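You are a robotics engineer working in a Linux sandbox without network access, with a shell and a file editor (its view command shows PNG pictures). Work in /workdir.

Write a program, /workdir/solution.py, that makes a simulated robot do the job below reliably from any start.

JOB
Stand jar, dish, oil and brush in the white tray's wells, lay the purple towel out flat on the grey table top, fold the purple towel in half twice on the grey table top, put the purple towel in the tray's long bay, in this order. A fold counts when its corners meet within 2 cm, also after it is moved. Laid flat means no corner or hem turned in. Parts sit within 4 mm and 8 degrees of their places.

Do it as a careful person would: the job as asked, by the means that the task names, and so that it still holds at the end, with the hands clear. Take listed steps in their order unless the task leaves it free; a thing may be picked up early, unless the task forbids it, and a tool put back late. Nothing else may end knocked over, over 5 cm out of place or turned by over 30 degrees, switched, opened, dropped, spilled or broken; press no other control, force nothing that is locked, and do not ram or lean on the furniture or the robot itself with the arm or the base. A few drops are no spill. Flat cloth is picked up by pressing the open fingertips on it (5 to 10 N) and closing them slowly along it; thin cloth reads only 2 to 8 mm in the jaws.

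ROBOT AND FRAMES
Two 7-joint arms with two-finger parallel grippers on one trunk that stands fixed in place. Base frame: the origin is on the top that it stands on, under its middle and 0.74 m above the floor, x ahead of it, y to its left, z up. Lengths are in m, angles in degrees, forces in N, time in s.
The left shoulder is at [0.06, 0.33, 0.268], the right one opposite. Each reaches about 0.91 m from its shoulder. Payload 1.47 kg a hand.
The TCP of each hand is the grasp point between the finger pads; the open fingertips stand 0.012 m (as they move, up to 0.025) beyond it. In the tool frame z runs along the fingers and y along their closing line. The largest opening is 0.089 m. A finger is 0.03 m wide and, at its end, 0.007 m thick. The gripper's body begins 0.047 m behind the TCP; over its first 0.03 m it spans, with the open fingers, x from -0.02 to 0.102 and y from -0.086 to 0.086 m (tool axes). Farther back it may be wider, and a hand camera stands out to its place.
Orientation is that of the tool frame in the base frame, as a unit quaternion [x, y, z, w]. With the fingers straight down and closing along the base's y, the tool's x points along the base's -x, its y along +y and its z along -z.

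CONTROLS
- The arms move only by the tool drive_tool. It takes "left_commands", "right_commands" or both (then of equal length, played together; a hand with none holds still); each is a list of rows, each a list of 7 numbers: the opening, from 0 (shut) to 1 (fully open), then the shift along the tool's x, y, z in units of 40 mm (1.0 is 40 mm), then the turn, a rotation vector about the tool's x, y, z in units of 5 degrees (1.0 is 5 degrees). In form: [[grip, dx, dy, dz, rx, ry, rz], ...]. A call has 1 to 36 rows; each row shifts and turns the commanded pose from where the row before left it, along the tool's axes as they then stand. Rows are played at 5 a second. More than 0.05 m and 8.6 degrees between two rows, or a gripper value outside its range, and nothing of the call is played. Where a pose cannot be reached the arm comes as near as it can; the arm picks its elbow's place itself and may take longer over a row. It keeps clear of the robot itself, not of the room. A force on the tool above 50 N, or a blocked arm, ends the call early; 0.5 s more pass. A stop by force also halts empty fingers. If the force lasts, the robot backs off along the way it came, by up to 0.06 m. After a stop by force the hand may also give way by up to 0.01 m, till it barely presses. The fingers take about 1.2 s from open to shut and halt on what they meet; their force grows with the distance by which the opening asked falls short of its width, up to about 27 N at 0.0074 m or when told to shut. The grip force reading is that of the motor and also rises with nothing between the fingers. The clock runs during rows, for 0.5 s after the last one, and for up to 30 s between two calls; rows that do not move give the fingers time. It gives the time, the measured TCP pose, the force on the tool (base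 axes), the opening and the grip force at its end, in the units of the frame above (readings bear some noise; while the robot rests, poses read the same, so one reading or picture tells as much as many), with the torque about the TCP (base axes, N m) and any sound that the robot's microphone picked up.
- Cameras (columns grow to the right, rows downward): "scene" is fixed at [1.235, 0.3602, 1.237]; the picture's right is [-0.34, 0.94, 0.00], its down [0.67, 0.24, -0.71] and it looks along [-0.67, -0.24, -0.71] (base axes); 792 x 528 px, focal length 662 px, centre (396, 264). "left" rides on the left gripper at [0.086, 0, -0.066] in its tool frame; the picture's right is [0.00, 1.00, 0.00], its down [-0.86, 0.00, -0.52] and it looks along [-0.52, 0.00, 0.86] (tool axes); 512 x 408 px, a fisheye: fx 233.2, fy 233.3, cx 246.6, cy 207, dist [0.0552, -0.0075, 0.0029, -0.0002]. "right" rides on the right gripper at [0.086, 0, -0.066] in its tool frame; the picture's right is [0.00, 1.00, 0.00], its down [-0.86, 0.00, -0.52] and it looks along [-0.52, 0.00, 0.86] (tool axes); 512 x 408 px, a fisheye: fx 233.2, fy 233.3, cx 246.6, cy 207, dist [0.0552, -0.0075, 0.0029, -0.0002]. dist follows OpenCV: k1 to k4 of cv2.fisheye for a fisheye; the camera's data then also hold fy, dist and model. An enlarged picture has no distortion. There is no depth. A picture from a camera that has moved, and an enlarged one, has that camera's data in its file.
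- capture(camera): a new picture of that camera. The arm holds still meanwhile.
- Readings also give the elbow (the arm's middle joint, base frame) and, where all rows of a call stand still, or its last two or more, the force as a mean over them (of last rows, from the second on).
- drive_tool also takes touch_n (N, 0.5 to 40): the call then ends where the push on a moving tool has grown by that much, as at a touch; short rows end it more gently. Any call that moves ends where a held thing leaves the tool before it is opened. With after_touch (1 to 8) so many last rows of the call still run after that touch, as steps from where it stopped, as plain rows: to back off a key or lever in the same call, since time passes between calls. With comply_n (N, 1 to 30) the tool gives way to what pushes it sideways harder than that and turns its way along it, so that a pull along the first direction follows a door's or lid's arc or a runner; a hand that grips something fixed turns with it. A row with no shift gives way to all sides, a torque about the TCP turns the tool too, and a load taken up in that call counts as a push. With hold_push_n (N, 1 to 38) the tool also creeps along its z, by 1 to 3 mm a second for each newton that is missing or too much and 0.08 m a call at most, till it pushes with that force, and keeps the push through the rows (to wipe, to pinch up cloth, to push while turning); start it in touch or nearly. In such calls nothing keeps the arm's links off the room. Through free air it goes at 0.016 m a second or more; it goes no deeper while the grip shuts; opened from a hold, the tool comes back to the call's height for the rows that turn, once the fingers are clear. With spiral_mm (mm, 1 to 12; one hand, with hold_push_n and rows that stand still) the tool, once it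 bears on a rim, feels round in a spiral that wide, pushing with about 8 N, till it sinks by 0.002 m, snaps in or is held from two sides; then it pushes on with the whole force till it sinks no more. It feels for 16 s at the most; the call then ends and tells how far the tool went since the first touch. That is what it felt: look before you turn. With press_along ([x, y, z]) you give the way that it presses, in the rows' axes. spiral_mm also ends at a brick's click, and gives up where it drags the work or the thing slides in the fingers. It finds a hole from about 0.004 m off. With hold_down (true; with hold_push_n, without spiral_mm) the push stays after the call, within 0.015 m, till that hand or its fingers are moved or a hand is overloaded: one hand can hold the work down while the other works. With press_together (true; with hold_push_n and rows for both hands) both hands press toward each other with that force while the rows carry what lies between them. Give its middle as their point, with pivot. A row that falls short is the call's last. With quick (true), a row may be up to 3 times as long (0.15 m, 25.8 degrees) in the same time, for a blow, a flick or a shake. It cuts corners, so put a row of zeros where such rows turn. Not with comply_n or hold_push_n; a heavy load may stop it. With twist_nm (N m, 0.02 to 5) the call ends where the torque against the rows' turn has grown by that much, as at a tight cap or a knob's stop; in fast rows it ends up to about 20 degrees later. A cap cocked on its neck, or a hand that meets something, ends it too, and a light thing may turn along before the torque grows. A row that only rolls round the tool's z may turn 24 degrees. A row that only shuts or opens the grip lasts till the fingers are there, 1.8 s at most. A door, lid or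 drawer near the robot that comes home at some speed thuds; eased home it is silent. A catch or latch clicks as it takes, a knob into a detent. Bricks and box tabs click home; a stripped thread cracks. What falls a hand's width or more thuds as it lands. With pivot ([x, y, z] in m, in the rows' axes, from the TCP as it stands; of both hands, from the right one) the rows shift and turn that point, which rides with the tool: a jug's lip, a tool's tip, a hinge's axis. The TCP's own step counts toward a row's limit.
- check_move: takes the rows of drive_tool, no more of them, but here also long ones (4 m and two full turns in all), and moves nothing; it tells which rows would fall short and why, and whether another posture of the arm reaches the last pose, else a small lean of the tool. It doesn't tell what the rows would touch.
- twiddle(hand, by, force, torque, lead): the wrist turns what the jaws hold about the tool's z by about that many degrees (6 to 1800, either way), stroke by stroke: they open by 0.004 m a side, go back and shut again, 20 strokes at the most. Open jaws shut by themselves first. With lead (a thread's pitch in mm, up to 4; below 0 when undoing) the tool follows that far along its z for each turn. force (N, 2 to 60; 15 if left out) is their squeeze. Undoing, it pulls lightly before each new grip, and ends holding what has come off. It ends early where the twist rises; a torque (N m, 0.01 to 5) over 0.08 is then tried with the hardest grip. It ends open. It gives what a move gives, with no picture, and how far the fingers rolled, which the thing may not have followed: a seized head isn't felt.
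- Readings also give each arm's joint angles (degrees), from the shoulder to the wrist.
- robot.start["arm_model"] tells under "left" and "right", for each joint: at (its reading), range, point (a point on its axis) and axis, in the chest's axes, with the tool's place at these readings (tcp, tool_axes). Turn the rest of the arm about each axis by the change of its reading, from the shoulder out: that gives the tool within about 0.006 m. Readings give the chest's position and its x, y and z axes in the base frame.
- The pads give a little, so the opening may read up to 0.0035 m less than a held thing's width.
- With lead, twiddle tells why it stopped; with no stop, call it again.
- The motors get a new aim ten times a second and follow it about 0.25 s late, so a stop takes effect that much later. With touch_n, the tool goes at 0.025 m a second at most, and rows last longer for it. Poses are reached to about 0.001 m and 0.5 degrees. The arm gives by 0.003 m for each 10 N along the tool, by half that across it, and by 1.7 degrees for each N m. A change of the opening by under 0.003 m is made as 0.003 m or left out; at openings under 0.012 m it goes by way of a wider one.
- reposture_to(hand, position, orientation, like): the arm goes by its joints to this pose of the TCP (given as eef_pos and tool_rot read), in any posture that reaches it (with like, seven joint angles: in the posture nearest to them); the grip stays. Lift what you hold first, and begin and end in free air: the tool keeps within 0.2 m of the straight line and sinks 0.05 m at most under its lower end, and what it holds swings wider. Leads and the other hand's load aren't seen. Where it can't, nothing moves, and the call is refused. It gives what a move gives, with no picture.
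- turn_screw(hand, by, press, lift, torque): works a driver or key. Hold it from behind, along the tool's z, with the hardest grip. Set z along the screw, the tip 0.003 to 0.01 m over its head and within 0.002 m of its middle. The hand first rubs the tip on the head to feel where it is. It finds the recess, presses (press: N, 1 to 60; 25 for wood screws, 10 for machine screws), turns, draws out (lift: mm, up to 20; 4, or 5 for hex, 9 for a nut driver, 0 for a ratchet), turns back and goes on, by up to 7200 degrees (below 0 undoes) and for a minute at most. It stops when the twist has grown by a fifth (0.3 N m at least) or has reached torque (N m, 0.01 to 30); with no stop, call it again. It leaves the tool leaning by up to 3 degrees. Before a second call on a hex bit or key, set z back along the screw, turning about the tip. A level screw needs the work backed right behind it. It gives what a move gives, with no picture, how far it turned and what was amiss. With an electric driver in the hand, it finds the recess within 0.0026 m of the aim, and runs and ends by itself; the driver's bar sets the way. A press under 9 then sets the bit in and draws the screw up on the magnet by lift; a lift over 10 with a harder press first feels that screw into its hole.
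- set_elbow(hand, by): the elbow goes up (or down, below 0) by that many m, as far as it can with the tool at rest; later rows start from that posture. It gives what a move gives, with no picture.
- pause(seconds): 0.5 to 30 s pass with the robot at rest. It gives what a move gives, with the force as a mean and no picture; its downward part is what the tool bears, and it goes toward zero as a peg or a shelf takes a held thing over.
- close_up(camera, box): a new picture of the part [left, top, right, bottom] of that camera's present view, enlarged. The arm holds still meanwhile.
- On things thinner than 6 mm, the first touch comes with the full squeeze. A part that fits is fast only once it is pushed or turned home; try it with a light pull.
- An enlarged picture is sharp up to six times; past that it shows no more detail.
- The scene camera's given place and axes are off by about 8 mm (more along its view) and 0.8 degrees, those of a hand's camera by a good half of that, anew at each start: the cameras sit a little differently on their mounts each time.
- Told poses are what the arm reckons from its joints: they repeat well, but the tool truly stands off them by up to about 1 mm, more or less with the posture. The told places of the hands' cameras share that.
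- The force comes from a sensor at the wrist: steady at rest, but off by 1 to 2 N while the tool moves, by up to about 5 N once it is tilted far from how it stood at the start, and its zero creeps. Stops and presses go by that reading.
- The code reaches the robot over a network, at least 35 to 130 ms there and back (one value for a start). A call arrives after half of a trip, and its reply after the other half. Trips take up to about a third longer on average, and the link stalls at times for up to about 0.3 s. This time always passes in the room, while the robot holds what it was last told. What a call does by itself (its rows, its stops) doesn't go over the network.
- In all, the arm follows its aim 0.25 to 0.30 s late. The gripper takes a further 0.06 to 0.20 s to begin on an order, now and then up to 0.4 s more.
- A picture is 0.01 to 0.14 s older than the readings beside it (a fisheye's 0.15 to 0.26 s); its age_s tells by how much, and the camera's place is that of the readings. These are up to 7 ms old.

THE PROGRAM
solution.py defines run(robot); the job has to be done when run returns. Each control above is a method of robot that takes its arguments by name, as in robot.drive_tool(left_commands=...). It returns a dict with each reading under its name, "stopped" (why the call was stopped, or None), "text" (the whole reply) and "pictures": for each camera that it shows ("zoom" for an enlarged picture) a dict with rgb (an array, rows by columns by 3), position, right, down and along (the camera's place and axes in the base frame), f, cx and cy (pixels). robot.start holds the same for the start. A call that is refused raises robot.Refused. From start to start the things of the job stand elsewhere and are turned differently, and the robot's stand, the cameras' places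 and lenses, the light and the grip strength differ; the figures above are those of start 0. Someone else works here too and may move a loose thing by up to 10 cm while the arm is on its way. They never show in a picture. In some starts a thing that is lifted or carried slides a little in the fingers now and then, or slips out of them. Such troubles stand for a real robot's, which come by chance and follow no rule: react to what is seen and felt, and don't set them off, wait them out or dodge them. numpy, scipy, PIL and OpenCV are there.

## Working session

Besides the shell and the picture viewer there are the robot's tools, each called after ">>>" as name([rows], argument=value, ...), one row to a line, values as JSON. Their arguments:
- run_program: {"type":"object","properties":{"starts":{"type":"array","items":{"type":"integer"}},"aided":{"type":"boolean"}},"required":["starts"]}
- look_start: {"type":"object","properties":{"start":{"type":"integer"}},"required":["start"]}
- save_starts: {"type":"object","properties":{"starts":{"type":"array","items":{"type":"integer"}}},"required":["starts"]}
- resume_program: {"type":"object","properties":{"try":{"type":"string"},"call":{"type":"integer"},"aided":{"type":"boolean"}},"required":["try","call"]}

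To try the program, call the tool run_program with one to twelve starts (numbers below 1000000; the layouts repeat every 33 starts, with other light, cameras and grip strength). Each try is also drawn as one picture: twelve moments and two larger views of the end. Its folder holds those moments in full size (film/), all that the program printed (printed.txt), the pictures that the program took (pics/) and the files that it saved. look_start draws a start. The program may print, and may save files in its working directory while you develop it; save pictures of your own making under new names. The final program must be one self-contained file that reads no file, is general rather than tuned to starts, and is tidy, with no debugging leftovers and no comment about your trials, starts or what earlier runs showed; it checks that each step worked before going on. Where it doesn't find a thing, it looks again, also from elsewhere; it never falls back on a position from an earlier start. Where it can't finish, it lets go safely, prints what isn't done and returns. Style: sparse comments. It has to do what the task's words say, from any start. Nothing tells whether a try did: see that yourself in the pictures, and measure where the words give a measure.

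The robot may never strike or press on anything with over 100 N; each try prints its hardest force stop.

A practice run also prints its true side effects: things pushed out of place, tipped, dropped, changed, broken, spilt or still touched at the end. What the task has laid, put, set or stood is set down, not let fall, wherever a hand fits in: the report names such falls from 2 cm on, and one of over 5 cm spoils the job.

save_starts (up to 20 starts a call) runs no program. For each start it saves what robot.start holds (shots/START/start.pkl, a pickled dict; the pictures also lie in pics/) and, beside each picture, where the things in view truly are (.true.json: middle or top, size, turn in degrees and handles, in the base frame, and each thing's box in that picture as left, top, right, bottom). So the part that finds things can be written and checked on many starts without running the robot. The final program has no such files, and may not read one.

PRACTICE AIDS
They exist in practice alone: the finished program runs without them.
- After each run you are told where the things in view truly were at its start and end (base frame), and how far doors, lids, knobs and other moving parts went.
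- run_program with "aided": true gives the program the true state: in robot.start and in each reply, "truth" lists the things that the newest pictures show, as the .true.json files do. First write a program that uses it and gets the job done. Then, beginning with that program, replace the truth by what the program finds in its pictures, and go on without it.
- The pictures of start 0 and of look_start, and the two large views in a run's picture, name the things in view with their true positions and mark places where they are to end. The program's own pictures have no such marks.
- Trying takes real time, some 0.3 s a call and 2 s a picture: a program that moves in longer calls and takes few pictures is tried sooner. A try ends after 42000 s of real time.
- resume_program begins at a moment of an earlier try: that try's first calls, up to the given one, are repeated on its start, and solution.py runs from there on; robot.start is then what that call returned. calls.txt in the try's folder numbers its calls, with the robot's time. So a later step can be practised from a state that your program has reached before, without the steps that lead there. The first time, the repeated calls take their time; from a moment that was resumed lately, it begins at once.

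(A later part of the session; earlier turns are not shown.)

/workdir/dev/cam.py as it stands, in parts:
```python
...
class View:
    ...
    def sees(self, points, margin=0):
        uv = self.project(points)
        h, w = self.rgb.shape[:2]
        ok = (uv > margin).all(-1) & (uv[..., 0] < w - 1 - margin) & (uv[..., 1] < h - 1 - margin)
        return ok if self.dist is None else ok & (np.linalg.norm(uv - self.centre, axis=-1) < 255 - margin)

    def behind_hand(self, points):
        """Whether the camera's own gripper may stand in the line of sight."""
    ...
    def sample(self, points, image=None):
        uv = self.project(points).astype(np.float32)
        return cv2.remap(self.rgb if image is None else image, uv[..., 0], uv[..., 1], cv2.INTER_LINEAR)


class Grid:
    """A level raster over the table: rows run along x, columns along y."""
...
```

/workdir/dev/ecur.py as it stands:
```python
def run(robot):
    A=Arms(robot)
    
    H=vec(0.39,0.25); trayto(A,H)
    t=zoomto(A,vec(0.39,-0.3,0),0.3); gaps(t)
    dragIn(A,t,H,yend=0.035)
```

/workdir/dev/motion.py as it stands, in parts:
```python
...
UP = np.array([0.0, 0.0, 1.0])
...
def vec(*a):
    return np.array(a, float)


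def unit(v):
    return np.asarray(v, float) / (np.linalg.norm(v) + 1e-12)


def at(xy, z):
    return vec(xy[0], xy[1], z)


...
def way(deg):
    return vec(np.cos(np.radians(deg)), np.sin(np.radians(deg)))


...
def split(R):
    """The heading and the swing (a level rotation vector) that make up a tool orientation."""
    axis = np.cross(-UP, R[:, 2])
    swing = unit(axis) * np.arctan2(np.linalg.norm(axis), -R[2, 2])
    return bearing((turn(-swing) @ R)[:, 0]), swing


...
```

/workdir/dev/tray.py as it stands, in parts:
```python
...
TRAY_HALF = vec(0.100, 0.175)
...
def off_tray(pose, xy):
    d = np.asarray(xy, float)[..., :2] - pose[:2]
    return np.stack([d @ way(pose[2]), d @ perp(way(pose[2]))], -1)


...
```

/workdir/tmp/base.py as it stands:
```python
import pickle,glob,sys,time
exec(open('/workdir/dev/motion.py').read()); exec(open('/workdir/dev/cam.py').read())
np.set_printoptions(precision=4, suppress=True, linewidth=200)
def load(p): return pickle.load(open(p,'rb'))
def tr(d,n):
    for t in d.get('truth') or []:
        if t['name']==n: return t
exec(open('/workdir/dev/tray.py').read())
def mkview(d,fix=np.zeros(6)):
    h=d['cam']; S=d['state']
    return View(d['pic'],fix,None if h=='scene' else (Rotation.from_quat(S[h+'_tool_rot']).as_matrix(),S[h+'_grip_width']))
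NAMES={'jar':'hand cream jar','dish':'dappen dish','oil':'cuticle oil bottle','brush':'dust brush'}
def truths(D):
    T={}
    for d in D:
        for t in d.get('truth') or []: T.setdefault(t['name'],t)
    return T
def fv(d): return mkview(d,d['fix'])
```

View /workdir/tmp/a.jpg

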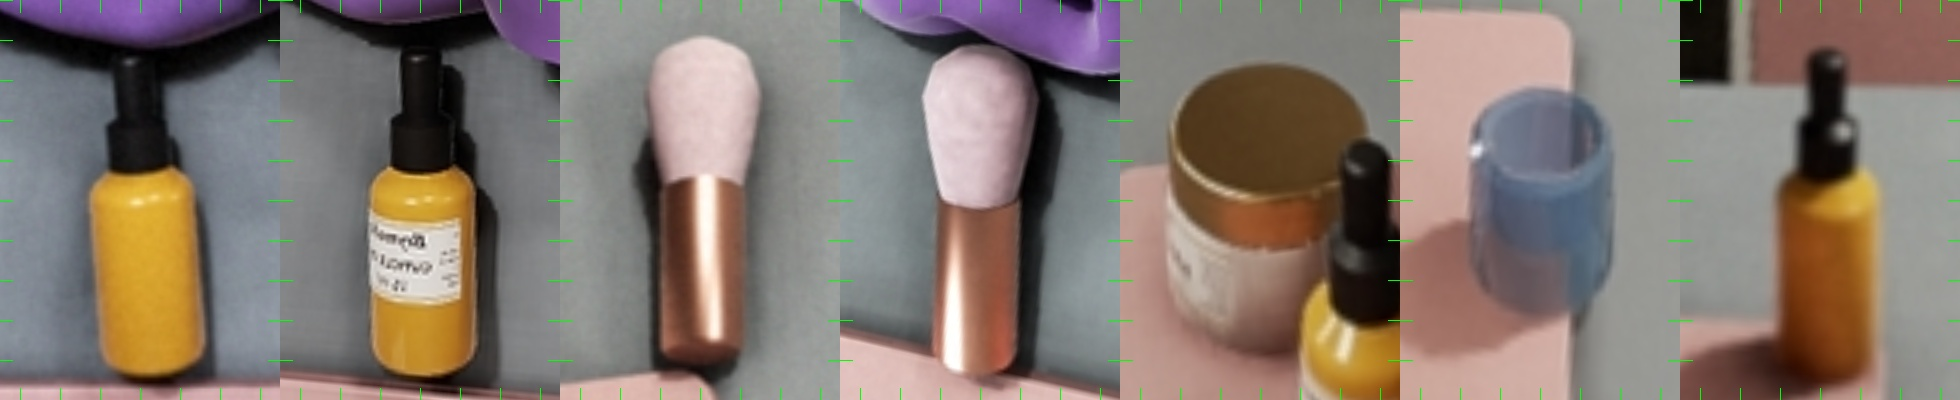

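```bash
cd /workdir; cat > dev/colours.py <<'EOF'


# ---------------------------------------------------------------- colours

# Shades of each material against the table's grey: log red/green, log blue/green, log brightness, their spreads.
SHADES = {
    "table": [(0, 0, 0, .03, .03, .2), (0.02, -0.02, -0.7, .06, .06, .35)],
    "white": [(0.03, -0.04, 0.35, .04, .05, .15)],
    "board": [(0.26, -0.05, 0.3, .05, .04, .15), (0.42, -0.08, -0.2, .08, .05, .3)],
    "towel": [(0.55, 0.75, -0.1, .15, .2, .4)],
    "black": [(0.0, 0.0, -1.4, .12, .12, .25)],
    "gold": [(0.35, -0.65, -0.5, .1, .15, .35), (0.5, -0.6, -0.2, .1, .15, .35)],
    "blue": [(-0.25, 0.22, -0.1, .1, .07, .25), (-0.03, 0.15, 0, .06, .05, .2)],
    "amber": [(0.35, -1.2, 0, .12, .25, .3)],
    "copper": [(0.47, -0.28, -0.2, .1, .08, .35)],
    "bristle": [(0.13, 0.03, 0.3, .04, .03, .2)],
}
EOF
cat > dev/things.py <<'EOF'


def tints(rgb):
    r, g, b = np.moveaxis(np.log(np.asarray(rgb, np.float32) + 12), -1, 0)
    return np.stack([r - g, b - g, (r + g + b) / 3], -1)


def table_grey(view, tray):
    points = Grid(TABLE[0], TABLE[1], 0.006).points(0)
    bare = view.sees(points, 3) & ~view.behind_hand(points)
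    bare &= (np.abs(off_tray(tray, points)) > TRAY_HALF + 0.01).any(-1)
    tint = tints(view.sample(points))[bare]
    tint = tint[(np.abs(tint[:, :2]) < 0.17).all(1) & (tint[:, 2] > 3.8)]
    return np.median(tint, axis=0) if len(tint) > 30 else vec(0, 0, 4.9)


def classify(view, tray):
    """Gives the view, for each material, a map of the chance that a pixel shows it."""
    tint = (tints(cv2.GaussianBlur(view.rgb, (0, 0), 0.8)) - table_grey(view, tray)).astype(np.float32)
    like = {}
    for name, shades in SHADES.items():
        like[name] = sum((1 + (((tint - s[:3]) / s[3:]) ** 2).sum(-1) / 8) ** -5.5 / s[3:].prod()
                         for s in np.array(shades, np.float32)) / len(shades)
    total = sum(like.values())
    view.chance = {name: (x / total).astype(np.float32) for name, x in like.items()}
    return view


# ---------------------------------------------------------------- the small things

TABLE = (vec(-0.16, -0.64), vec(0.615, 0.54))
BOARD_TOP = 0.006

# Outlines from the foot up: height, radius and the materials that may show on the way to that point.
OUTLINES = {
    "jar": [(0, 0, None), (0, .025, None), (.026, .025, None), (.038, .025, "gold copper"), (.038, 0, "gold")],
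    "dish": [(0, 0, None), (0, .017, "blue"), (.030, .018, "blue"), (.030, 0, "blue")],
    "oil": [(0, 0, None), (0, .0125, "amber gold"), (.015, .013, "amber gold"), (.035, .013, "amber gold label"),
            (.043, .013, "amber gold"), (.048, .0077, "amber gold"), (.060, .0077, "black"), (.061, .005, "black"),
            (.076, .005, "black"), (.076, 0, "black")],
    "brush": [(0, 0, None), (0, .0105, "copper gold"), (.040, .0105, "copper gold"), (.063, .0145, "bristle"),
              (.072, .011, "bristle"), (.076, 0, "bristle")],
}
MARKS = {"jar": ("gold", 0.035, 0.02), "dish": ("blue", 0.015, 0.015),
         "oil": ("amber", 0.023, 0.012), "brush": ("copper", 0.02, 0.01)}


class Thing:
    """A thing that is round about its axis; a pose is its foot and the direction to its top."""

    def __init__(self, name):
        self.name, self.foot, self.axis = name, None, UP
        outline = OUTLINES[name]
        self.rings = np.array([o[:2] for o in outline])
        self.height, self.radius = self.rings.max(0)
        skin, self.paints = [], []
        for (h0, r0, _), (h1, r1, paint) in zip(outline, outline[1:]):
            length, pitch = np.hypot(h1 - h0, r1 - r0), self.radius / 6 + 0.001
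            n = int(length / pitch) + 1
            for t in (np.arange(n) + 0.5) / n:
                r, m = r0 + t * (r1 - r0), int(2 * np.pi * (r0 + t * (r1 - r0)) / pitch) + 2
                for c, s in way((np.arange(m) + 0.38 * len(skin)) * 360 / m).T:
                    normal = vec(c * (h1 - h0), s * (h1 - h0), r0 - r1) / length
                    skin.append((r * c, r * s, h0 + t * (h1 - h0), *normal, r / m * length / n))
                    self.paints.append(paint)
        self.skin, self.paints = np.array(skin), np.array(self.paints, object)

    @property
    def middle(self):
        return self.foot + self.axis * self.height / 2

    @property
    def stands(self):
        return self.axis[2] > 0.8

    @staticmethod
    def frames(axes):
        a = np.cross(axes, vec(0.7, 0.1, 0.71))
        a /= np.linalg.norm(a, axis=-1, keepdims=True)
        return np.stack([a, np.cross(axes, a), axes], -2)

    def points(self):
        return self.foot + self.skin[:, :3] @ self.frames(self.axis)

    def lowest(self, feet, axes):
        rise = axes[..., 2:]
        return feet[..., 2] + (self.rings[:, 0] * rise - self.rings[:, 1] * np.sqrt(1.000001 - rise ** 2)).min(-1)

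    def match(self, views, feet, axes, thin=1):
        """For each pose, from -1 to 1, how well the pictures show the thing's colours where they ought to be."""
        frames = self.frames(axes)
        hit, whole = np.zeros(len(feet)), np.zeros(len(feet))
        for paint in sorted(set(self.paints) - {None}):
            skin = self.skin[self.paints == paint][::thin]
            points, normals = feet[:, None] + skin[:, :3] @ frames, skin[:, 3:6] @ frames
            for view in views:
                if paint not in view.cache:
                    shown = sum(view.chance[m] if m != "label" else 0.6 * view.chance["white"] for m in paint.split())
                    view.cache[paint] = cv2.GaussianBlur(2 * shown - 1, (0, 0), 1.0)
                to_eye = view.origin - feet - axes * self.height / 2
                to_eye /= np.linalg.norm(to_eye, axis=1, keepdims=True)
                area = np.maximum(np.einsum("nkd,nd->nk", normals, to_eye), 0) * skin[:, 6]
                open_view = view.sees(points, 1) & ~view.behind_hand(points)
                hit += (area * open_view * view.sample(points, view.cache[paint])).sum(1)
                whole += (area * (0.7 + 0.3 * open_view)).sum(1)
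        return hit / whole

    def refine(self, views, foot, axis, floor=(0.0, BOARD_TOP), reach=0.005, rounds=9, upright=False):
        """The best pose near this one that rests between two heights, and its match."""
        random = np.random.default_rng(0)
        mean = np.concatenate([foot + axis * self.height / 2, axis])
        spread = vec(reach, reach, reach / 2, *[0 if upright else reach * 25] * 3)
        for k in range(rounds):
            x = mean + spread * random.standard_normal((60, 6)) * (np.arange(60) > 0)[:, None]
            x[:, 3:] /= np.linalg.norm(x[:, 3:], axis=1, keepdims=True)
            low = self.lowest(x[:, :3] - x[:, 3:] * self.height / 2, x[:, 3:])
            x[:, 2] += np.clip(low, *floor) - low
            fit = self.match(views, x[:, :3] - x[:, 3:] * self.height / 2, x[:, 3:], 2 if k < rounds - 3 else 1)
            best = x[np.argsort(-fit)[:8]]
            mean, spread = best.mean(0), 0.45 * spread + 0.55 * best.std(0)
        axis = unit(mean[3:])
        return mean[:3] - axis * self.height / 2, axis, float(fit.max())

    def search(self, views):
        """The best pose anywhere on the table, and its match."""
        material, mark, size = MARKS[self.name]
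        grid = Grid(TABLE[0], TABLE[1], 0.003)
        ways = [UP] + [at(way(a), 0) for a in range(0, 360, 15)]
        found = []
        for axes, z in ((np.array(ways[:1]), mark + 0.003), (np.array(ways[1:]), self.radius)):
            points = grid.points(z)
            seen = [v.sees(points, 1) & ~v.behind_hand(points) for v in views]
            votes = sum(v.sample(points, v.chance[material]) * s for v, s in zip(views, seen)) / (sum(seen) + 0.5)
            votes = cv2.GaussianBlur(votes, (0, 0), 0.6 * size / grid.cell)
            peaks = np.argwhere((votes == ndimage.maximum_filter(votes, 9)) & (votes > max(0.08, 0.35 * votes.max())))
            shifts = np.array([(x, y, 0) for x in (-0.006, 0, 0.006) for y in (-0.006, 0, 0.006)])
            tried = []
            for i, j in sorted(peaks, key=lambda p: -votes[p[0], p[1]])[:5]:
                turned = np.repeat(axes, len(shifts), 0)
                feet = points[i, j] + np.tile(shifts, (len(axes), 1)) - turned * mark
                fit = self.match(views, feet, turned, 3)
                tried.append((fit.max(), feet[fit.argmax()], turned[fit.argmax()]))
            for _, foot, axis in sorted(tried, key=lambda t: -t[0])[:2]:
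                foot, axis, fit = self.refine(views, foot, axis)
                found.append((foot, axis, fit - (0.15 if axis[2] < 0.8 and self.height < 0.05 else 0)))
        return max(found, key=lambda f: f[2], default=(None, UP, -1.0))
EOF
cat >> tmp/base.py <<'EOF'
exec(open('/workdir/dev/colours.py').read()); exec(open('/workdir/dev/things.py').read())
TRAY0=vec(0.39,0.25,0)
EOF
cat > tmp/t_items.py <<'EOF'
exec(open('/workdir/tmp/base.py').read())
out={}
for f in sorted(glob.glob('/workdir/runs/03[56]_start*/views.pkl')):
    D=load(f); T=truths(D); V=[classify(fv(d),TRAY0) for d in D if d['tag']=='items' and d['pic']['rgb'].shape[0]==512]
    line=f.split('/')[-2]; t0=time.time()
    for n in NAMES:
        th=Thing(n); foot,ax,q=th.search(V); t=T[NAMES[n]]
        if foot is None: line+=f' | {n} none'; continue
        e=(foot+ax*th.height/2-vec(*t['centre']))*1000
        line+=' | %s %.2f e%4.0f%4.0f%4.0f tilt%3.0f/%2d'%(n[:3],q,*e,np.degrees(np.arccos(ax[2])),t['tilt'])
        out[f,n]=(foot,ax,q,e)
    print(line,'%.1fs'%(time.time()-t0))
pickle.dump(out,open('/workdir/tmp/fits.pkl','wb'))
EOF
python3 tmp/t_items.py
```

```text
035_start0 | jar 0.57 e   0 -19   1 tilt 90/13 | dis 0.52 e  -2  -1   1 tilt 23/20 | oil 0.27 e   0  -0   0 tilt  2/ 0 | bru 0.18 e   0  -0   1 tilt 86/86 1.1s
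035_start1 | jar 0.64 e   1 -17   1 tilt 90/14 | dis 0.48 e  -2   1   1 tilt 18/17 | oil 0.34 e  -1   0   0 tilt  1/ 0 | bru 0.34 e  -0  -1   1 tilt 86/86 1.0s
035_start2 | jar 0.71 e   2  -2  -0 tilt 14/ 0 | dis 0.46 e  -0  -0   0 tilt  5/ 0 | oil 0.29 e  -1   0   0 tilt  2/ 0 | bru 0.24 e   0  -1   4 tilt 86/86 1.0s
036_start11 | jar 0.58 e  -1 -14   6 tilt116/ 0 | dis 0.32 e  -5  -0   1 tilt 31/ 0 | oil 0.19 e   5   1   0 tilt 94/90 | bru 0.20 e  18  48   1 tilt 86/86 0.8s
036_start13 | jar 0.56 e  -1 -13   1 tilt 86/ 0 | dis 0.69 e   2  -0  -1 tilt 16/21 | oil 0.29 e   2   0   0 tilt 93/90 | bru 0.14 e  -1  -2  -0 tilt  2/ 0 0.8s
036_start17 | jar 0.46 e   3   1   1 tilt 18/ 0 | dis 0.36 e  -4   0  -3 tilt  9/19 | oil 0.43 e   0   1   0 tilt 92/90 | bru 0.38 e   0  -0   2 tilt 85/86 0.9s
036_start20 | jar 0.39 e -14  18   2 tilt 92/13 | dis 0.55 e  -1  -1  -0 tilt 14/17 | oil -0.06 e  -2   1   0 tilt  2/ 0 | bru 0.16 e   4  -1   4 tilt 95/86 0.9s
036_start21 | jar 0.42 e   6   1   4 tilt 22/11 | dis 0.16 e  -4  -1  -1 tilt 22/ 0 | oil 0.20 e  -4  -0  -2 tilt  6/ 0 | bru 0.15 e  -4   0  -1 tilt  4/ 0 0.9s
036_start23 | jar 0.36 e   3  -4   4 tilt 25/13 | dis 0.18 e  -4   3   0 tilt 25/ 0 | oil 0.57 e   1   0   1 tilt 86/88 | bru 0.19 e-118  25  12 tilt115/86 0.8s
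036_start24 | jar 0.44 e   8  -9   2 tilt 90/13 | dis 0.17 e  -7  -1   0 tilt 29/ 0 | oil 0.14 e   1   1   1 tilt 97/90 | bru 0.37 e  -1   1   2 tilt 89/86 0.9s
036_start28 | jar 0.62 e  -4 -12   6 tilt117/ 0 | dis 0.42 e   1   0  -2 tilt  5/ 0 | oil 0.19 e  -7  -1  -4 tilt 12/ 0 | bru 0.18 e   3  -1   2 tilt 88/86 0.7s
036_start30 | jar 0.46 e   9  -8   3 tilt 91/11 | dis 0.56 e  -0  -1  -0 tilt 20/21 | oil 0.67 e  -0   1   0 tilt 90/90 | bru 0.24 e   0   2   0 tilt 87/86 0.8s
036_start31 | jar 0.53 e   5   3   3 tilt 25/ 0 | dis 0.29 e  -8   1   1 tilt 36/ 0 | oil 0.39 e   0   2  -1 tilt 72/70 | bru 0.28 e   1   1   0 tilt 81/82 0.8s
036_start4 | jar 0.58 e   5   1   3 tilt 24/ 0 | dis 0.44 e  -4   0  -2 tilt 12/20 | oil 0.11 e  -4  -0  -3 tilt  4/ 0 | bru 0.25 e  -1  -0   1 tilt  6/ 0 0.8s
036_start7 | jar 0.43 e   6   2   4 tilt 26/13 | dis 0.14 e  -7  -2   1 tilt 34/ 0 | oil 0.47 e   1   2   0 tilt 91/90 | bru 0.26 e  -3  -0  -1 tilt  8/ 0 1.0s
```

```bash
cd /workdir && ls && ls dev tmp && wc -l dev/*.py && cat dev/mk.sh dev/ex.sh && cat dev/motion.py
```

```text
dev
pics
runs
shots
solution.py
start0
tmp
dev:
cam.py
colours.py
dbg.py
dbg0.py
e1.py
e10.py
e11.py
e12.py
e13.py
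e14.py
e15.py
e16.py
e17.py
e18.py
e19.py
e2.py
e20.py
e3.py
e4.py
e5.py
e6.py
e7.py
e8.py
e9.py
ecur.py
ex.sh
job1.py
lib0.py
mk.sh
motion.py
things.py
tray.py

tmp:
a.jpg
base.py
fits.pkl
m0.jpg
m1.jpg
m2.jpg
montage.py
show.py
space.py
t_items.py
   94 dev/cam.py
   17 dev/colours.py
  344 dev/dbg.py
    3 dev/dbg0.py
   17 dev/e1.py
   25 dev/e10.py
   14 dev/e11.py
   26 dev/e12.py
   25 dev/e13.py
    5 dev/e14.py
   19 dev/e15.py
   22 dev/e16.py
    5 dev/e17.py
   14 dev/e18.py
   31 dev/e19.py
   29 dev/e2.py
   23 dev/e20.py
   20 dev/e3.py
   25 dev/e4.py
    9 dev/e5.py
   14 dev/e6.py
   23 dev/e7.py
   20 dev/e8.py
   24 dev/e9.py
    7 dev/ecur.py
  134 dev/job1.py
   58 dev/lib0.py
  209 dev/motion.py
  146 dev/things.py
  102 dev/tray.py
 1504 total
#!/bin/bash
cd /workdir; cat "$@" > solution.py; python3 -c "import ast;ast.parse(open('solution.py').read())"; date
#!/bin/bash
# usage: ex.sh 'python body lines'
cd /workdir; printf 'def run(robot):\n    A=Arms(robot)\n%s\n' "$(echo "$1" | sed 's/^/    /')" > dev/ecur.py; dev/mk.sh dev/motion.py dev/cam.py dev/dbg.py dev/ecur.py
import numpy as np
import cv2
from scipy import ndimage
from scipy.optimize import least_squares
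from scipy.spatial.transform import Rotation

HANDS = ("left", "right")
SHOULDER = {"left": np.array([0.06, 0.33]), "right": np.array([0.06, -0.33])}
FULL_OPEN = 0.0887
ELBOW_BACK = -0.115  # a screen stands right behind the table
UP = np.array([0.0, 0.0, 1.0])


class Failed(Exception):
    pass


# ---------------------------------------------------------------- geometry

def vec(*a):
    return np.array(a, float)


def unit(v):
    return np.asarray(v, float) / (np.linalg.norm(v) + 1e-12)


def at(xy, z):
    return vec(xy[0], xy[1], z)


def bearing(v):
    return float(np.degrees(np.arctan2(v[1], v[0])))


def way(deg):
    return vec(np.cos(np.radians(deg)), np.sin(np.radians(deg)))


def wrap(deg):
    return (deg + 180.0) % 360.0 - 180.0


def perp(v):
    return vec(-v[1], v[0])


def turn(rotvec):
    return Rotation.from_rotvec(rotvec).as_matrix()


def tool(heading, lean=0.0, toward=0.0):
    """Fingers down with the camera side at `heading`, then the tips swung by `lean` to `toward`."""
    c, s = way(heading)
    upright = np.array([[c, s, 0], [s, -c, 0], [0, 0, -1.0]])
    return turn(np.radians(lean) * at(-perp(way(toward)), 0)) @ upright


def split(R):
    """The heading and the swing (a level rotation vector) that make up a tool orientation."""
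    axis = np.cross(-UP, R[:, 2])
    swing = unit(axis) * np.arctan2(np.linalg.norm(axis), -R[2, 2])
    return bearing((turn(-swing) @ R)[:, 0]), swing


def tip_reach(width):
    """How far the fingertips stand beyond the TCP at this opening."""
    return float(np.interp(width, [0, 0.013, 0.026, 0.04, 0.062, 0.075, 0.089],
                           [0.0245, 0.0251, 0.025, 0.0241, 0.0205, 0.017, 0.0123]))


# ---------------------------------------------------------------- arms

def plain_posture(hand, p, R):
    """The joint angles that reach a pose with the elbow upright, and how many degrees they have to spare."""
    z = R[:, 2]
    head = p - 0.247 * z - at(SHOULDER[hand], 0.268)
    upper, fore = 0.2977, 0.3512
    crank = unit(at(head, 0) - z * (at(head, 0) @ z))
    for _ in range(6):
        wrist = head - 0.076 * crank
        out = at(unit(wrist[:2]), 0)
        reach = np.linalg.norm(wrist)
        span = np.clip(reach, 0.06, 0.648)
        rise = np.arctan2(wrist @ out, wrist[2]) - np.arccos((upper ** 2 + span ** 2 - fore ** 2) / (2 * upper * span))
        j2 = np.degrees(rise) - 10.2
        j4 = 202.9 - np.degrees(np.arccos((upper ** 2 + fore ** 2 - span ** 2) / (2 * upper * fore)))
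        c, s = way(180 - j2 - j4)
        forearm, under = s * out - c * UP, -c * out - s * UP
        change = unit(forearm - z * (forearm @ z)) - crank
        crank = unit(crank + 0.75 * change)
    side = 1 if hand == "right" else -1
    j5 = side * np.degrees(np.arctan2(z @ np.cross(UP, out), z @ under))
    j6 = np.degrees(np.arccos(np.clip(forearm @ z, -1, 1)))
    j7 = side * np.degrees(np.arctan2(np.cross(crank, R[:, 0]) @ z, crank @ R[:, 0]))
    elbow_x = SHOULDER[hand][0] + upper * np.sin(rise) * out[0]
    spare = min(177 - j4, j6 - 12, 150 - j6, 110 - abs(j5), 170 - abs(j7),
                (0.635 - reach) * 400, (elbow_x - ELBOW_BACK) * 400, 40 - 1000 * np.linalg.norm(change))
    return [float(x) for x in (side * bearing(out), j2, 0, j4, j5, j6, j7)], spare


def in_reach(hand, p, R):
    return plain_posture(hand, p, R)[1] > 0


class Arms:
    def __init__(self, robot):
        self.robot = robot
        self.state = dict(robot.start)
        self.opening = {h: min(robot.start[h + "_grip_width"], FULL_OPEN) for h in HANDS}

    def call(self, name, **args):
        reply = getattr(self.robot, name)(**args)
        self.state.update({k: v for k, v in reply.items() if k != "pictures"})
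        return reply

    def pos(self, hand):
        return np.array(self.state[hand + "_eef_pos"], float)

    def rot(self, hand):
        return Rotation.from_quat(self.state[hand + "_tool_rot"]).as_matrix()

    def width(self, hand):
        return self.state[hand + "_grip_width"]

    def force(self, hand):
        return np.array(self.state[hand + "_wrist_force"], float)

    @staticmethod
    def _between(hand, a, b):
        """Poses from a to b; the heading takes the way round that the last joint allows."""
        (p0, R0), (p1, R1) = a, b
        (h0, s0), (h1, s1) = split(R0), split(R1)
        az0, az1 = (bearing(p[:2] - SHOULDER[hand]) for p in (p0, p1))
        sweep = wrap(az1 - az0) + wrap(h1 - az1) - wrap(h0 - az0)
        if abs(wrap(h1 - h0)) < 12:
            sweep = wrap(h1 - h0)
        angle = abs(sweep) + np.degrees(np.linalg.norm(s1 - s0))
        return (lambda t: (p0 + t * (p1 - p0), turn(s0 + t * (s1 - s0)) @ tool(h0 + t * sweep))), angle

    def rows(self, paths, speed, spin=7.5):
        """paths: hand -> waypoints (position, orientation[, opening]), the same number for each hand."""
        pose = {h: (self.pos(h), self.rot(h)) for h in paths}
        opening = dict(self.opening)
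        rows = {h: [] for h in paths}
        for k in range(len(next(iter(paths.values())))):
            legs, n = {}, 1
            for h in paths:
                p, R = paths[h][k][:2]
                legs[h], angle = self._between(h, pose[h], (np.asarray(p, float), R))
                n = max(n, int(np.ceil(np.linalg.norm(p - pose[h][0]) / (speed / 5) - 0.05)),
                        int(np.ceil(angle / spin)))
            for h in paths:
                first = opening[h]
                opening[h] = paths[h][k][2] if len(paths[h][k]) > 2 else first
                for i in range(1, n + 1):
                    (p0, R0), (p, R) = pose[h], legs[h](i / n)
                    grip = np.clip((first + (opening[h] - first) * i / n) / FULL_OPEN, 0, 1)
                    spun = Rotation.from_matrix(R0.T @ R).as_rotvec(degrees=True)
                    rows[h].append([float(x) for x in (grip, *(R0.T @ (p - p0) / 0.04), *(spun / 5))])
                    pose[h] = (p, R)
        return rows

    def play(self, rows, **options):
        """Plays the rows; returns why they were stopped, or None."""
        n = len(next(iter(rows.values())))
        for i in range(0, n, 36):
            reply = self.call("drive_tool", **{h + "_commands": r[i:i + 36] for h, r in rows.items()}, **options)
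            for h, r in rows.items():
                self.opening[h] = r[i:i + 36][-1][0] * FULL_OPEN
            if reply["stopped"]:
                return reply["stopped"]
        return None

    def follow(self, paths, speed=0.22, **options):
        return self.play(self.rows(paths, speed), **options)

    def go(self, hand, p, R=None, opening=None, speed=0.22, **options):
        point = (p, self.rot(hand) if R is None else R) + (() if opening is None else (opening,))
        return self.follow({hand: [point]}, speed, **options)

    def fingers(self, openings, steps=1, rest=0, **options):
        rows = {}
        for h, w in openings.items():
            ramp = list(np.linspace(self.opening[h], w, steps + 1)[1:]) + [w] * rest
            rows[h] = [[float(np.clip(x / FULL_OPEN, 0, 1))] + [0.0] * 6 for x in ramp]
        return self.play(rows, **options)

    def settle(self, hand, p, R):
        """Goes to a pose in free air by the joints, into the plain elbow-up posture."""
        quat = Rotation.from_matrix(R).as_quat()
        self.call("reposture_to", hand=hand, position=[float(x) for x in p],
                  orientation=[float(x) for x in quat], like=plain_posture(hand, p, R)[0])

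    def travel(self, hand, p, R, opening=None, clear=0.2):
        """Rises above what stands on the table, crosses over and comes down to a pose."""
        here = self.pos(hand)
        if here[2] < clear - 0.02:
            self.go(hand, at(here, clear), speed=0.18)
        over = at(p, max(p[2], clear))
        self.settle(hand, over, R)
        if over[2] > p[2] or (opening is not None and abs(opening - self.opening[hand]) > 0.003):
            self.go(hand, p, R, opening)
        self.confirm(hand, p, R)

    def confirm(self, hand, p, R, within=0.006):
        off = Rotation.from_matrix(self.rot(hand).T @ R).magnitude()
        if np.linalg.norm(self.pos(hand) - p) > within or off > np.radians(4):
            raise Failed(f"the {hand} hand did not reach its place")
```

```bash
cd /workdir && cat dev/cam.py dev/tray.py dev/job1.py
```

```text
# ---------------------------------------------------------------- cameras

CAMERA = vec(0.086, 0.0, -0.066)


class View:
    """A picture with its camera; `fix` (turn, shift in the camera's axes) corrects the told mounting."""

    def __init__(self, pic, fix=np.zeros(6), hand=None):
        self.hand = hand
        self.cache = {}
        self.rgb = np.asarray(pic["rgb"])
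        self.f = vec(pic["f"], pic.get("fy", pic["f"]))
        self.centre = vec(pic["cx"], pic["cy"]) - 0.5
        self.dist = np.asarray(pic["dist"], float) if pic.get("model") == "fisheye" else None
        u, _, vt = np.linalg.svd(np.array([pic["right"], pic["down"], pic["along"]], float).T)
        self.told = (u @ vt, np.array(pic["position"], float))
        self.mount(fix)

    def mount(self, fix):
        self.fix = np.array(fix)
        self.axes = self.told[0] @ turn(fix[:3])
        self.origin = self.told[1] + self.told[0] @ fix[3:]

    def _bend(self, t):
        return t * (1 + sum(k * t ** (2 * i + 2) for i, k in enumerate(self.dist)))

    def project(self, points):
        c = (np.asarray(points, float) - self.origin) @ self.axes
        if self.dist is None:
            flat = c[..., :2] / np.maximum(c[..., 2:], 1e-4)
        else:
            r = np.linalg.norm(c[..., :2], axis=-1, keepdims=True) + 1e-12
            flat = c[..., :2] / r * self._bend(np.minimum(np.arctan2(r, c[..., 2:]), 1.6))
        return flat * self.f + self.centre

    def rays(self, pixels):
        flat = (np.asarray(pixels, float) - self.centre) / self.f
        if self.dist is None:
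            c = np.concatenate([flat, np.ones_like(flat[..., :1])], -1)
        else:
            r = np.linalg.norm(flat, axis=-1, keepdims=True) + 1e-12
            table = np.linspace(0, 1.6, 400)
            t = np.interp(r, self._bend(table), table)
            c = np.concatenate([flat / r * np.sin(t), np.cos(t)], -1)
        return c / np.linalg.norm(c, axis=-1, keepdims=True) @ self.axes.T

    def on_plane(self, pixels, z):
        d = self.rays(pixels)
        return self.origin + d * (z - self.origin[2]) / np.minimum(d[..., 2:], -1e-3)

    def sees(self, points, margin=0):
        uv = self.project(points)
        h, w = self.rgb.shape[:2]
        ok = (uv > margin).all(-1) & (uv[..., 0] < w - 1 - margin) & (uv[..., 1] < h - 1 - margin)
        return ok if self.dist is None else ok & (np.linalg.norm(uv - self.centre, axis=-1) < 255 - margin)

    def behind_hand(self, points):
        """Whether the camera's own gripper may stand in the line of sight."""
        if self.hand is None:
            return np.zeros(np.shape(points)[:-1], bool)
        R, width = self.hand
        d = (np.asarray(points) - self.origin) @ R
        x, y = (CAMERA[k] + d[..., k] / np.maximum(d[..., 2], 1e-4) * (tip_reach(width) - CAMERA[2]) for k in (0, 1))
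        return (x < -0.07) | ((x < 0.023) & (np.abs(y) > width / 2 - 0.006))

    def light(self):
        if "light" not in self.cache:
            self.cache["light"] = np.log(self.rgb.astype(np.float32).mean(2) + 30)
        return self.cache["light"]

    def sample(self, points, image=None):
        uv = self.project(points).astype(np.float32)
        return cv2.remap(self.rgb if image is None else image, uv[..., 0], uv[..., 1], cv2.INTER_LINEAR)


class Grid:
    """A level raster over the table: rows run along x, columns along y."""

    def __init__(self, low, high, cell):
        self.low, self.cell = vec(*low[:2]), cell
        self.shape = tuple(np.ceil((vec(*high[:2]) - self.low) / cell).astype(int))

    def points(self, z):
        i, j = np.indices(self.shape)
        return np.dstack([self.low[0] + i * self.cell, self.low[1] + j * self.cell, np.full(self.shape, z)])

    def metres(self, cols_rows):
        return self.low + np.asarray(cols_rows, float)[..., ::-1] * self.cell

    def cells(self, xy):
        return ((np.asarray(xy)[..., :2] - self.low) / self.cell)[..., ::-1]


# ---------------------------------------------------------------- tray

TRAY_HALF = vec(0.100, 0.175)
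TRAY_TOP = 0.018
PLATE_TOP = 0.017
BAY_FLOOR = 0.004
BAY = (vec(-0.095, -0.169), vec(0.095, 0.097))
WELLS = {"jar": (-0.065, 0.133, 0.026), "dish": (-0.009, 0.133, 0.019),
         "oil": (0.036, 0.133, 0.014), "brush": (0.076, 0.133, 0.0115)}


def on_tray(pose, xy):
    """Tray coordinates (wells towards +y) to the table's; a pose is x, y and a turn."""
    xy = np.asarray(xy, float)
    return pose[:2] + xy[..., :1] * way(pose[2]) + xy[..., 1:2] * perp(way(pose[2]))


def off_tray(pose, xy):
    d = np.asarray(xy, float)[..., :2] - pose[:2]
    return np.stack([d @ way(pose[2]), d @ perp(way(pose[2]))], -1)


def tray_edges(wells):
    """Rows of x, y, z, the normal towards the darker side, and 1 on a well's brim."""
    edges = []
    for n in (vec(1, 0), vec(0, 1), vec(-1, 0), vec(0, -1)):
        half = abs(perp(n) @ TRAY_HALF) - 0.02
        edges += [(*(n * TRAY_HALF + perp(n) * s), TRAY_TOP, *n, 0) for s in np.arange(-half, half, 0.005)]
    for x, y, r in (WELLS[name] for name in wells):
        edges += [(*(vec(x, y) + r * way(a)), PLATE_TOP, *-way(a), 1) for a in np.arange(0, 360, 0.18 / r)]
    return np.array(edges)


def spot_tray(view, wells, turned=None):
    """A rough pose of the tray and how well its outline stands out there."""
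    grid = Grid((0.0, -0.25), (0.75, 0.72), 0.003)
    points = grid.points(TRAY_TOP)
    light = cv2.GaussianBlur(view.sample(points, view.light()), (0, 0), 1.0)
    usable = ndimage.binary_erosion(view.sees(points, 3), iterations=3)
    slope = [np.clip(g * usable / 0.06, -1, 1).astype(np.float32) for g in np.gradient(light)]
    slope = [cv2.GaussianBlur(g, (0, 0), 1.0) for g in slope]
    edges, half = tray_edges(wells), 70
    best = (-np.inf, None)
    for angle in np.arange(0, 360, 2.0) if turned is None else turned + np.arange(-80, 81, 2.0):
        pose = vec(0, 0, angle)
        i, j = np.round(on_tray(pose, edges[:, :2]) / grid.cell).astype(int).T + half
        score = 0
        for g, n in zip(slope, on_tray(pose, edges[:, 3:5]).T):
            pattern = np.zeros((2 * half + 1,) * 2, np.float32)
            pattern[i, j] = -n / len(edges)
            score = score + cv2.filter2D(g, -1, pattern, borderType=cv2.BORDER_CONSTANT)
        _, top, _, where = cv2.minMaxLoc(score)
        if top > best[0]:
            best = (top, vec(*grid.metres(where), wrap(angle)))
    return best[1], best[0]


def trace_tray(view, pose, edges, reach):
    """The pixels where the picture shows these edges, looked for along their normals."""
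    spots, normals = on_tray(pose, edges[:, :2]), on_tray(pose, edges[:, 3:5]) - pose[:2]
    steps = np.linspace(-reach, reach, 41)
    line = np.dstack([spots[:, None] + steps[:, None] * normals[:, None], np.repeat(edges[:, 2:3], 41, 1)])
    profile = view.sample(line, view.light())
    drop = -ndimage.gaussian_filter1d(profile, 0.0006 / (steps[1] - steps[0]) + 0.5, axis=1, order=1, mode="nearest")
    rows = np.arange(len(edges))
    k = np.argmax(drop * np.exp(-0.7 * (steps / reach) ** 2), axis=1).clip(1, 39)
    a, b, c = (drop[rows, k + d] for d in (-1, 0, 1))
    shift = np.clip((a - c) / (2 * np.minimum(a - 2 * b + c, -1e-9)), -1, 1) * (steps[1] - steps[0])
    found = line[rows, k] + np.column_stack([normals * shift[:, None], 0 * shift])
    skyline = (edges[:, 5] > 0) | (((spots - view.origin[:2]) * normals).sum(1) > -0.01)
    sharp = b / (steps[1] - steps[0]) > 12
    keep = skyline & sharp & (k > 1) & (k < 39) & view.sees(found, 4) & ~view.behind_hand(found)
    return view.project(found[keep]), edges[keep]


def fit_tray(views, pose, wells, calibrate=False):
    """Refines the tray's pose, and if asked the camera's mounting; also gives the share of edges met."""
    edges = tray_edges(wells)
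    x = np.concatenate([pose, np.zeros(2), views[0].fix])
    prior = vec(0, 0, 0, 1500, 1500, 120, 120, 120, 150, 150, 100)
    free = len(x) if calibrate else 5

    def misses(part):
        y = np.concatenate([part, x[free:]])
        out = []
        for view, (pixels, e) in zip(views, traced):
            view.mount(y[5:])
            off = ((off_tray(y[:3], view.on_plane(pixels, e[:, 2:3])) - e[:, :2]) * e[:, 3:5]).sum(1)
            out.append((off - y[3:5][e[:, 5].astype(int)]) / 0.0004)
        return np.concatenate(out + [(y * prior)[3:free]])

    for reach in (0.016, 0.009, 0.005, 0.003, 0.002):
        rough = reach > 0.006
        traced = [trace_tray(v, x[:3], edges[edges[:, 5] == 0] if rough else edges, reach) for v in views]
        if sum(len(e) for _, e in traced) < 40:
            return pose, views[0].fix, 0.0
        x[:free] = least_squares(misses, x[:free], loss="cauchy", f_scale=reach / 0.002,
                                 x_scale=np.where(np.arange(free) == 2, 0.3, 0.002)).x
        met = np.sum(np.abs(misses(x[:free])[:3 - free]) < 2.5)
    return vec(x[0], x[1], wrap(x[2])), x[5:], met / (len(edges) * len(views))


# ---------------------------------------------------------------- the job

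PARK = {"left": vec(0.27, 0.62, 0.3), "right": vec(0.27, -0.62, 0.3)}
WORK_POSE = vec(0.39, 0.25, 0.0)


def radial(hand, xy):
    return bearing(np.asarray(xy)[:2] - SHOULDER[hand])


def handy(hand, xy, z):
    """The nearest place to this one that the upright tool reaches with ease."""
    d = np.asarray(xy)[:2] - SHOULDER[hand]
    return at(SHOULDER[hand] + unit(d) * np.clip(np.linalg.norm(d), 0.29, 0.70 - 0.28 * max(z - 0.05, 0)), z)


class Eyes(Arms):
    """The arms with their cameras."""

    def __init__(self, robot):
        super().__init__(robot)
        self.fix = {h: np.zeros(6) for h in HANDS}

    def shot(self, hand, target=None, half=100):
        if target is None:
            pic = self.call("capture", camera=hand)["pictures"][hand]
        else:
            d = self.rot(hand).T @ (target - self.pos(hand)) - CAMERA
            across = vec(d[1], d @ vec(-0.857, 0, -0.515))
            middle = vec(250, 205) + 240 * unit(across) * np.arctan2(np.linalg.norm(across), d @ vec(-0.515, 0, 0.857))
            middle = np.clip(middle, half, vec(511, 407) - half)
            box = [int(x) for x in (*(middle - half), *(middle + half))]
            pic = self.call("close_up", camera=hand, box=box)["pictures"]["zoom"]
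        return View(pic, self.fix[hand], (self.rot(hand), self.width(hand)))

    def look(self, hand, xy, z, heading, lean=0, target=None, half=130):
        """A picture from over a place, enlarged around a target; leaning takes the fingers out of the view."""
        p = handy(hand, xy, z)
        heading = radial(hand, p) + np.clip(wrap(heading - radial(hand, p)), -150, 150)
        while lean > 0 and not in_reach(hand, p, tool(heading, lean, heading)):
            lean = max(lean - 5, 0)
        self.travel(hand, p, tool(heading, lean, heading), FULL_OPEN, clear=min(z, 0.2))
        self.fingers({hand: FULL_OPEN})
        return self.shot(hand, target, half)

    def park(self, hand):
        if np.linalg.norm(self.pos(hand) - PARK[hand]) > 0.02:
            self.travel(hand, PARK[hand], tool(radial(hand, PARK[hand])))


class TrayWork(Eyes):
    def __init__(self, robot):
        super().__init__(robot)
        self.tray = None
        self.empty_wells = list(WELLS)

    def find_tray(self):
        """Looks where the tray was last, then around; gives the picture that showed it."""
        near = [] if self.tray is None else [(self.tray[:2], 0.3, self.tray[2] + 180 * (way(self.tray[2])[0] < 0))]
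        around = [((0.38, 0.28), 0.36, 0), ((0.38, 0.2), 0.36, 80), ((0.38, 0.36), 0.36, -80), ((0.36, 0.05), 0.36, 0)]
        for xy, z, heading in near + around:
            view = self.look("left", xy, z, heading)
            pose, score = spot_tray(view, self.empty_wells, None if len(self.empty_wells) > 2 else self.tray[2])
            pose, _, met = fit_tray([view], pose, self.empty_wells)
            if score > 0.4 and met > (0.5 if self.fix["left"].any() else 0.1):
                self.tray = pose
                return view
        raise Failed("the tray is nowhere to be seen")

    def calibrate(self, hand):
        """Works out how the hand's camera sits on its mount, from the tray seen from several sides."""
        for _ in range(3):
            middle = handy(hand, self.tray, 0.3)[:2]
            out = radial(hand, middle)
            side = perp(way(out))
            stops = [(middle - 0.07 * side, 0.27, out + 90), (middle, 0.19, out), (middle + 0.07 * side, 0.27, out - 90),
                     (middle - 0.04 * way(out), 0.31, out + 140)]
            views = [self.look(hand, *stop) for stop in stops]
            pose, fix, met = fit_tray(views, self.tray, self.empty_wells, calibrate=True)
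            if met > 0.6:
                self.fix[hand] = fix
                self.tray = pose if hand == "left" else self.tray
                return
            self.park(hand)
            self.find_tray()
            self.park("left")
        raise Failed("the tray's outline does not fit the pictures")

    def tray_route(self, goal):
        """Poses that lead to the goal; large turns are made at the work place, where there is room."""
        start, swing = self.tray, wrap(goal[2] - self.tray[2])
        end = vec(goal[0], goal[1], start[2] + swing)
        stops = [start, end]
        if abs(swing) > 10:
            stops[1:1] = [at(WORK_POSE, start[2]), at(WORK_POSE, end[2])]
        route = [start]
        for a, b in zip(stops, stops[1:]):
            n = int(max(np.linalg.norm(b[:2] - a[:2]) / 0.014, abs(b[2] - a[2]) / 4.5)) + 1
            route += [a + (b - a) * k / n for k in range(1, n + 1)]
        return route

    def move_tray(self, goal, sides=(1, -1)):
        """Slides the tray by its rim; gives the pose in which it was first taken hold of."""
        taken_at = None
        for _ in range(8):
            self.find_tray()
            if np.linalg.norm(self.tray[:2] - goal[:2]) < 0.004 and abs(wrap(self.tray[2] - goal[2])) < 1.5:
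                return self.tray if taken_at is None else taken_at
            route = self.tray_route(goal)
            options = []
            for side in sides:
                for along in (-0.03, -0.07, 0.03):
                    for flip in (90, -90):
                        path = [(at(on_tray(q, (side * 0.0977, along)), 0.031), tool(q[2] + flip)) for q in route]
                        spare = np.minimum.accumulate([plain_posture("left", *q)[1] for q in path])
                        n = int(np.sum(spare > 0))
                        if n > 1 and in_reach("left", at(path[0][0], 0.15), path[0][1]):
                            options.append((n + min(spare[n - 1], 10) / 20 - abs(along + 0.03), path[:n]))
            if not options:
                raise Failed("the tray's rim is out of reach")
            path = max(options, key=lambda o: o[0])[1]
            p, R = path[0]
            self.travel("left", at(p, 0.075), R, 0.02, clear=0.15)
            if not self.go("left", p, R, touch_n=4):
                self.fingers({"left": 0}, rest=1)
                if 0.002 < self.width("left") < 0.008:
                    taken_at = self.tray if taken_at is None else taken_at
                    self.follow({"left": path[1:]}, 0.08)
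                    self.tray = route[len(path) - 1]
                self.fingers({"left": 0.02}, rest=1)
            self.go("left", at(self.pos("left"), 0.15), speed=0.15)
        raise Failed("the tray would not go to its place")
```

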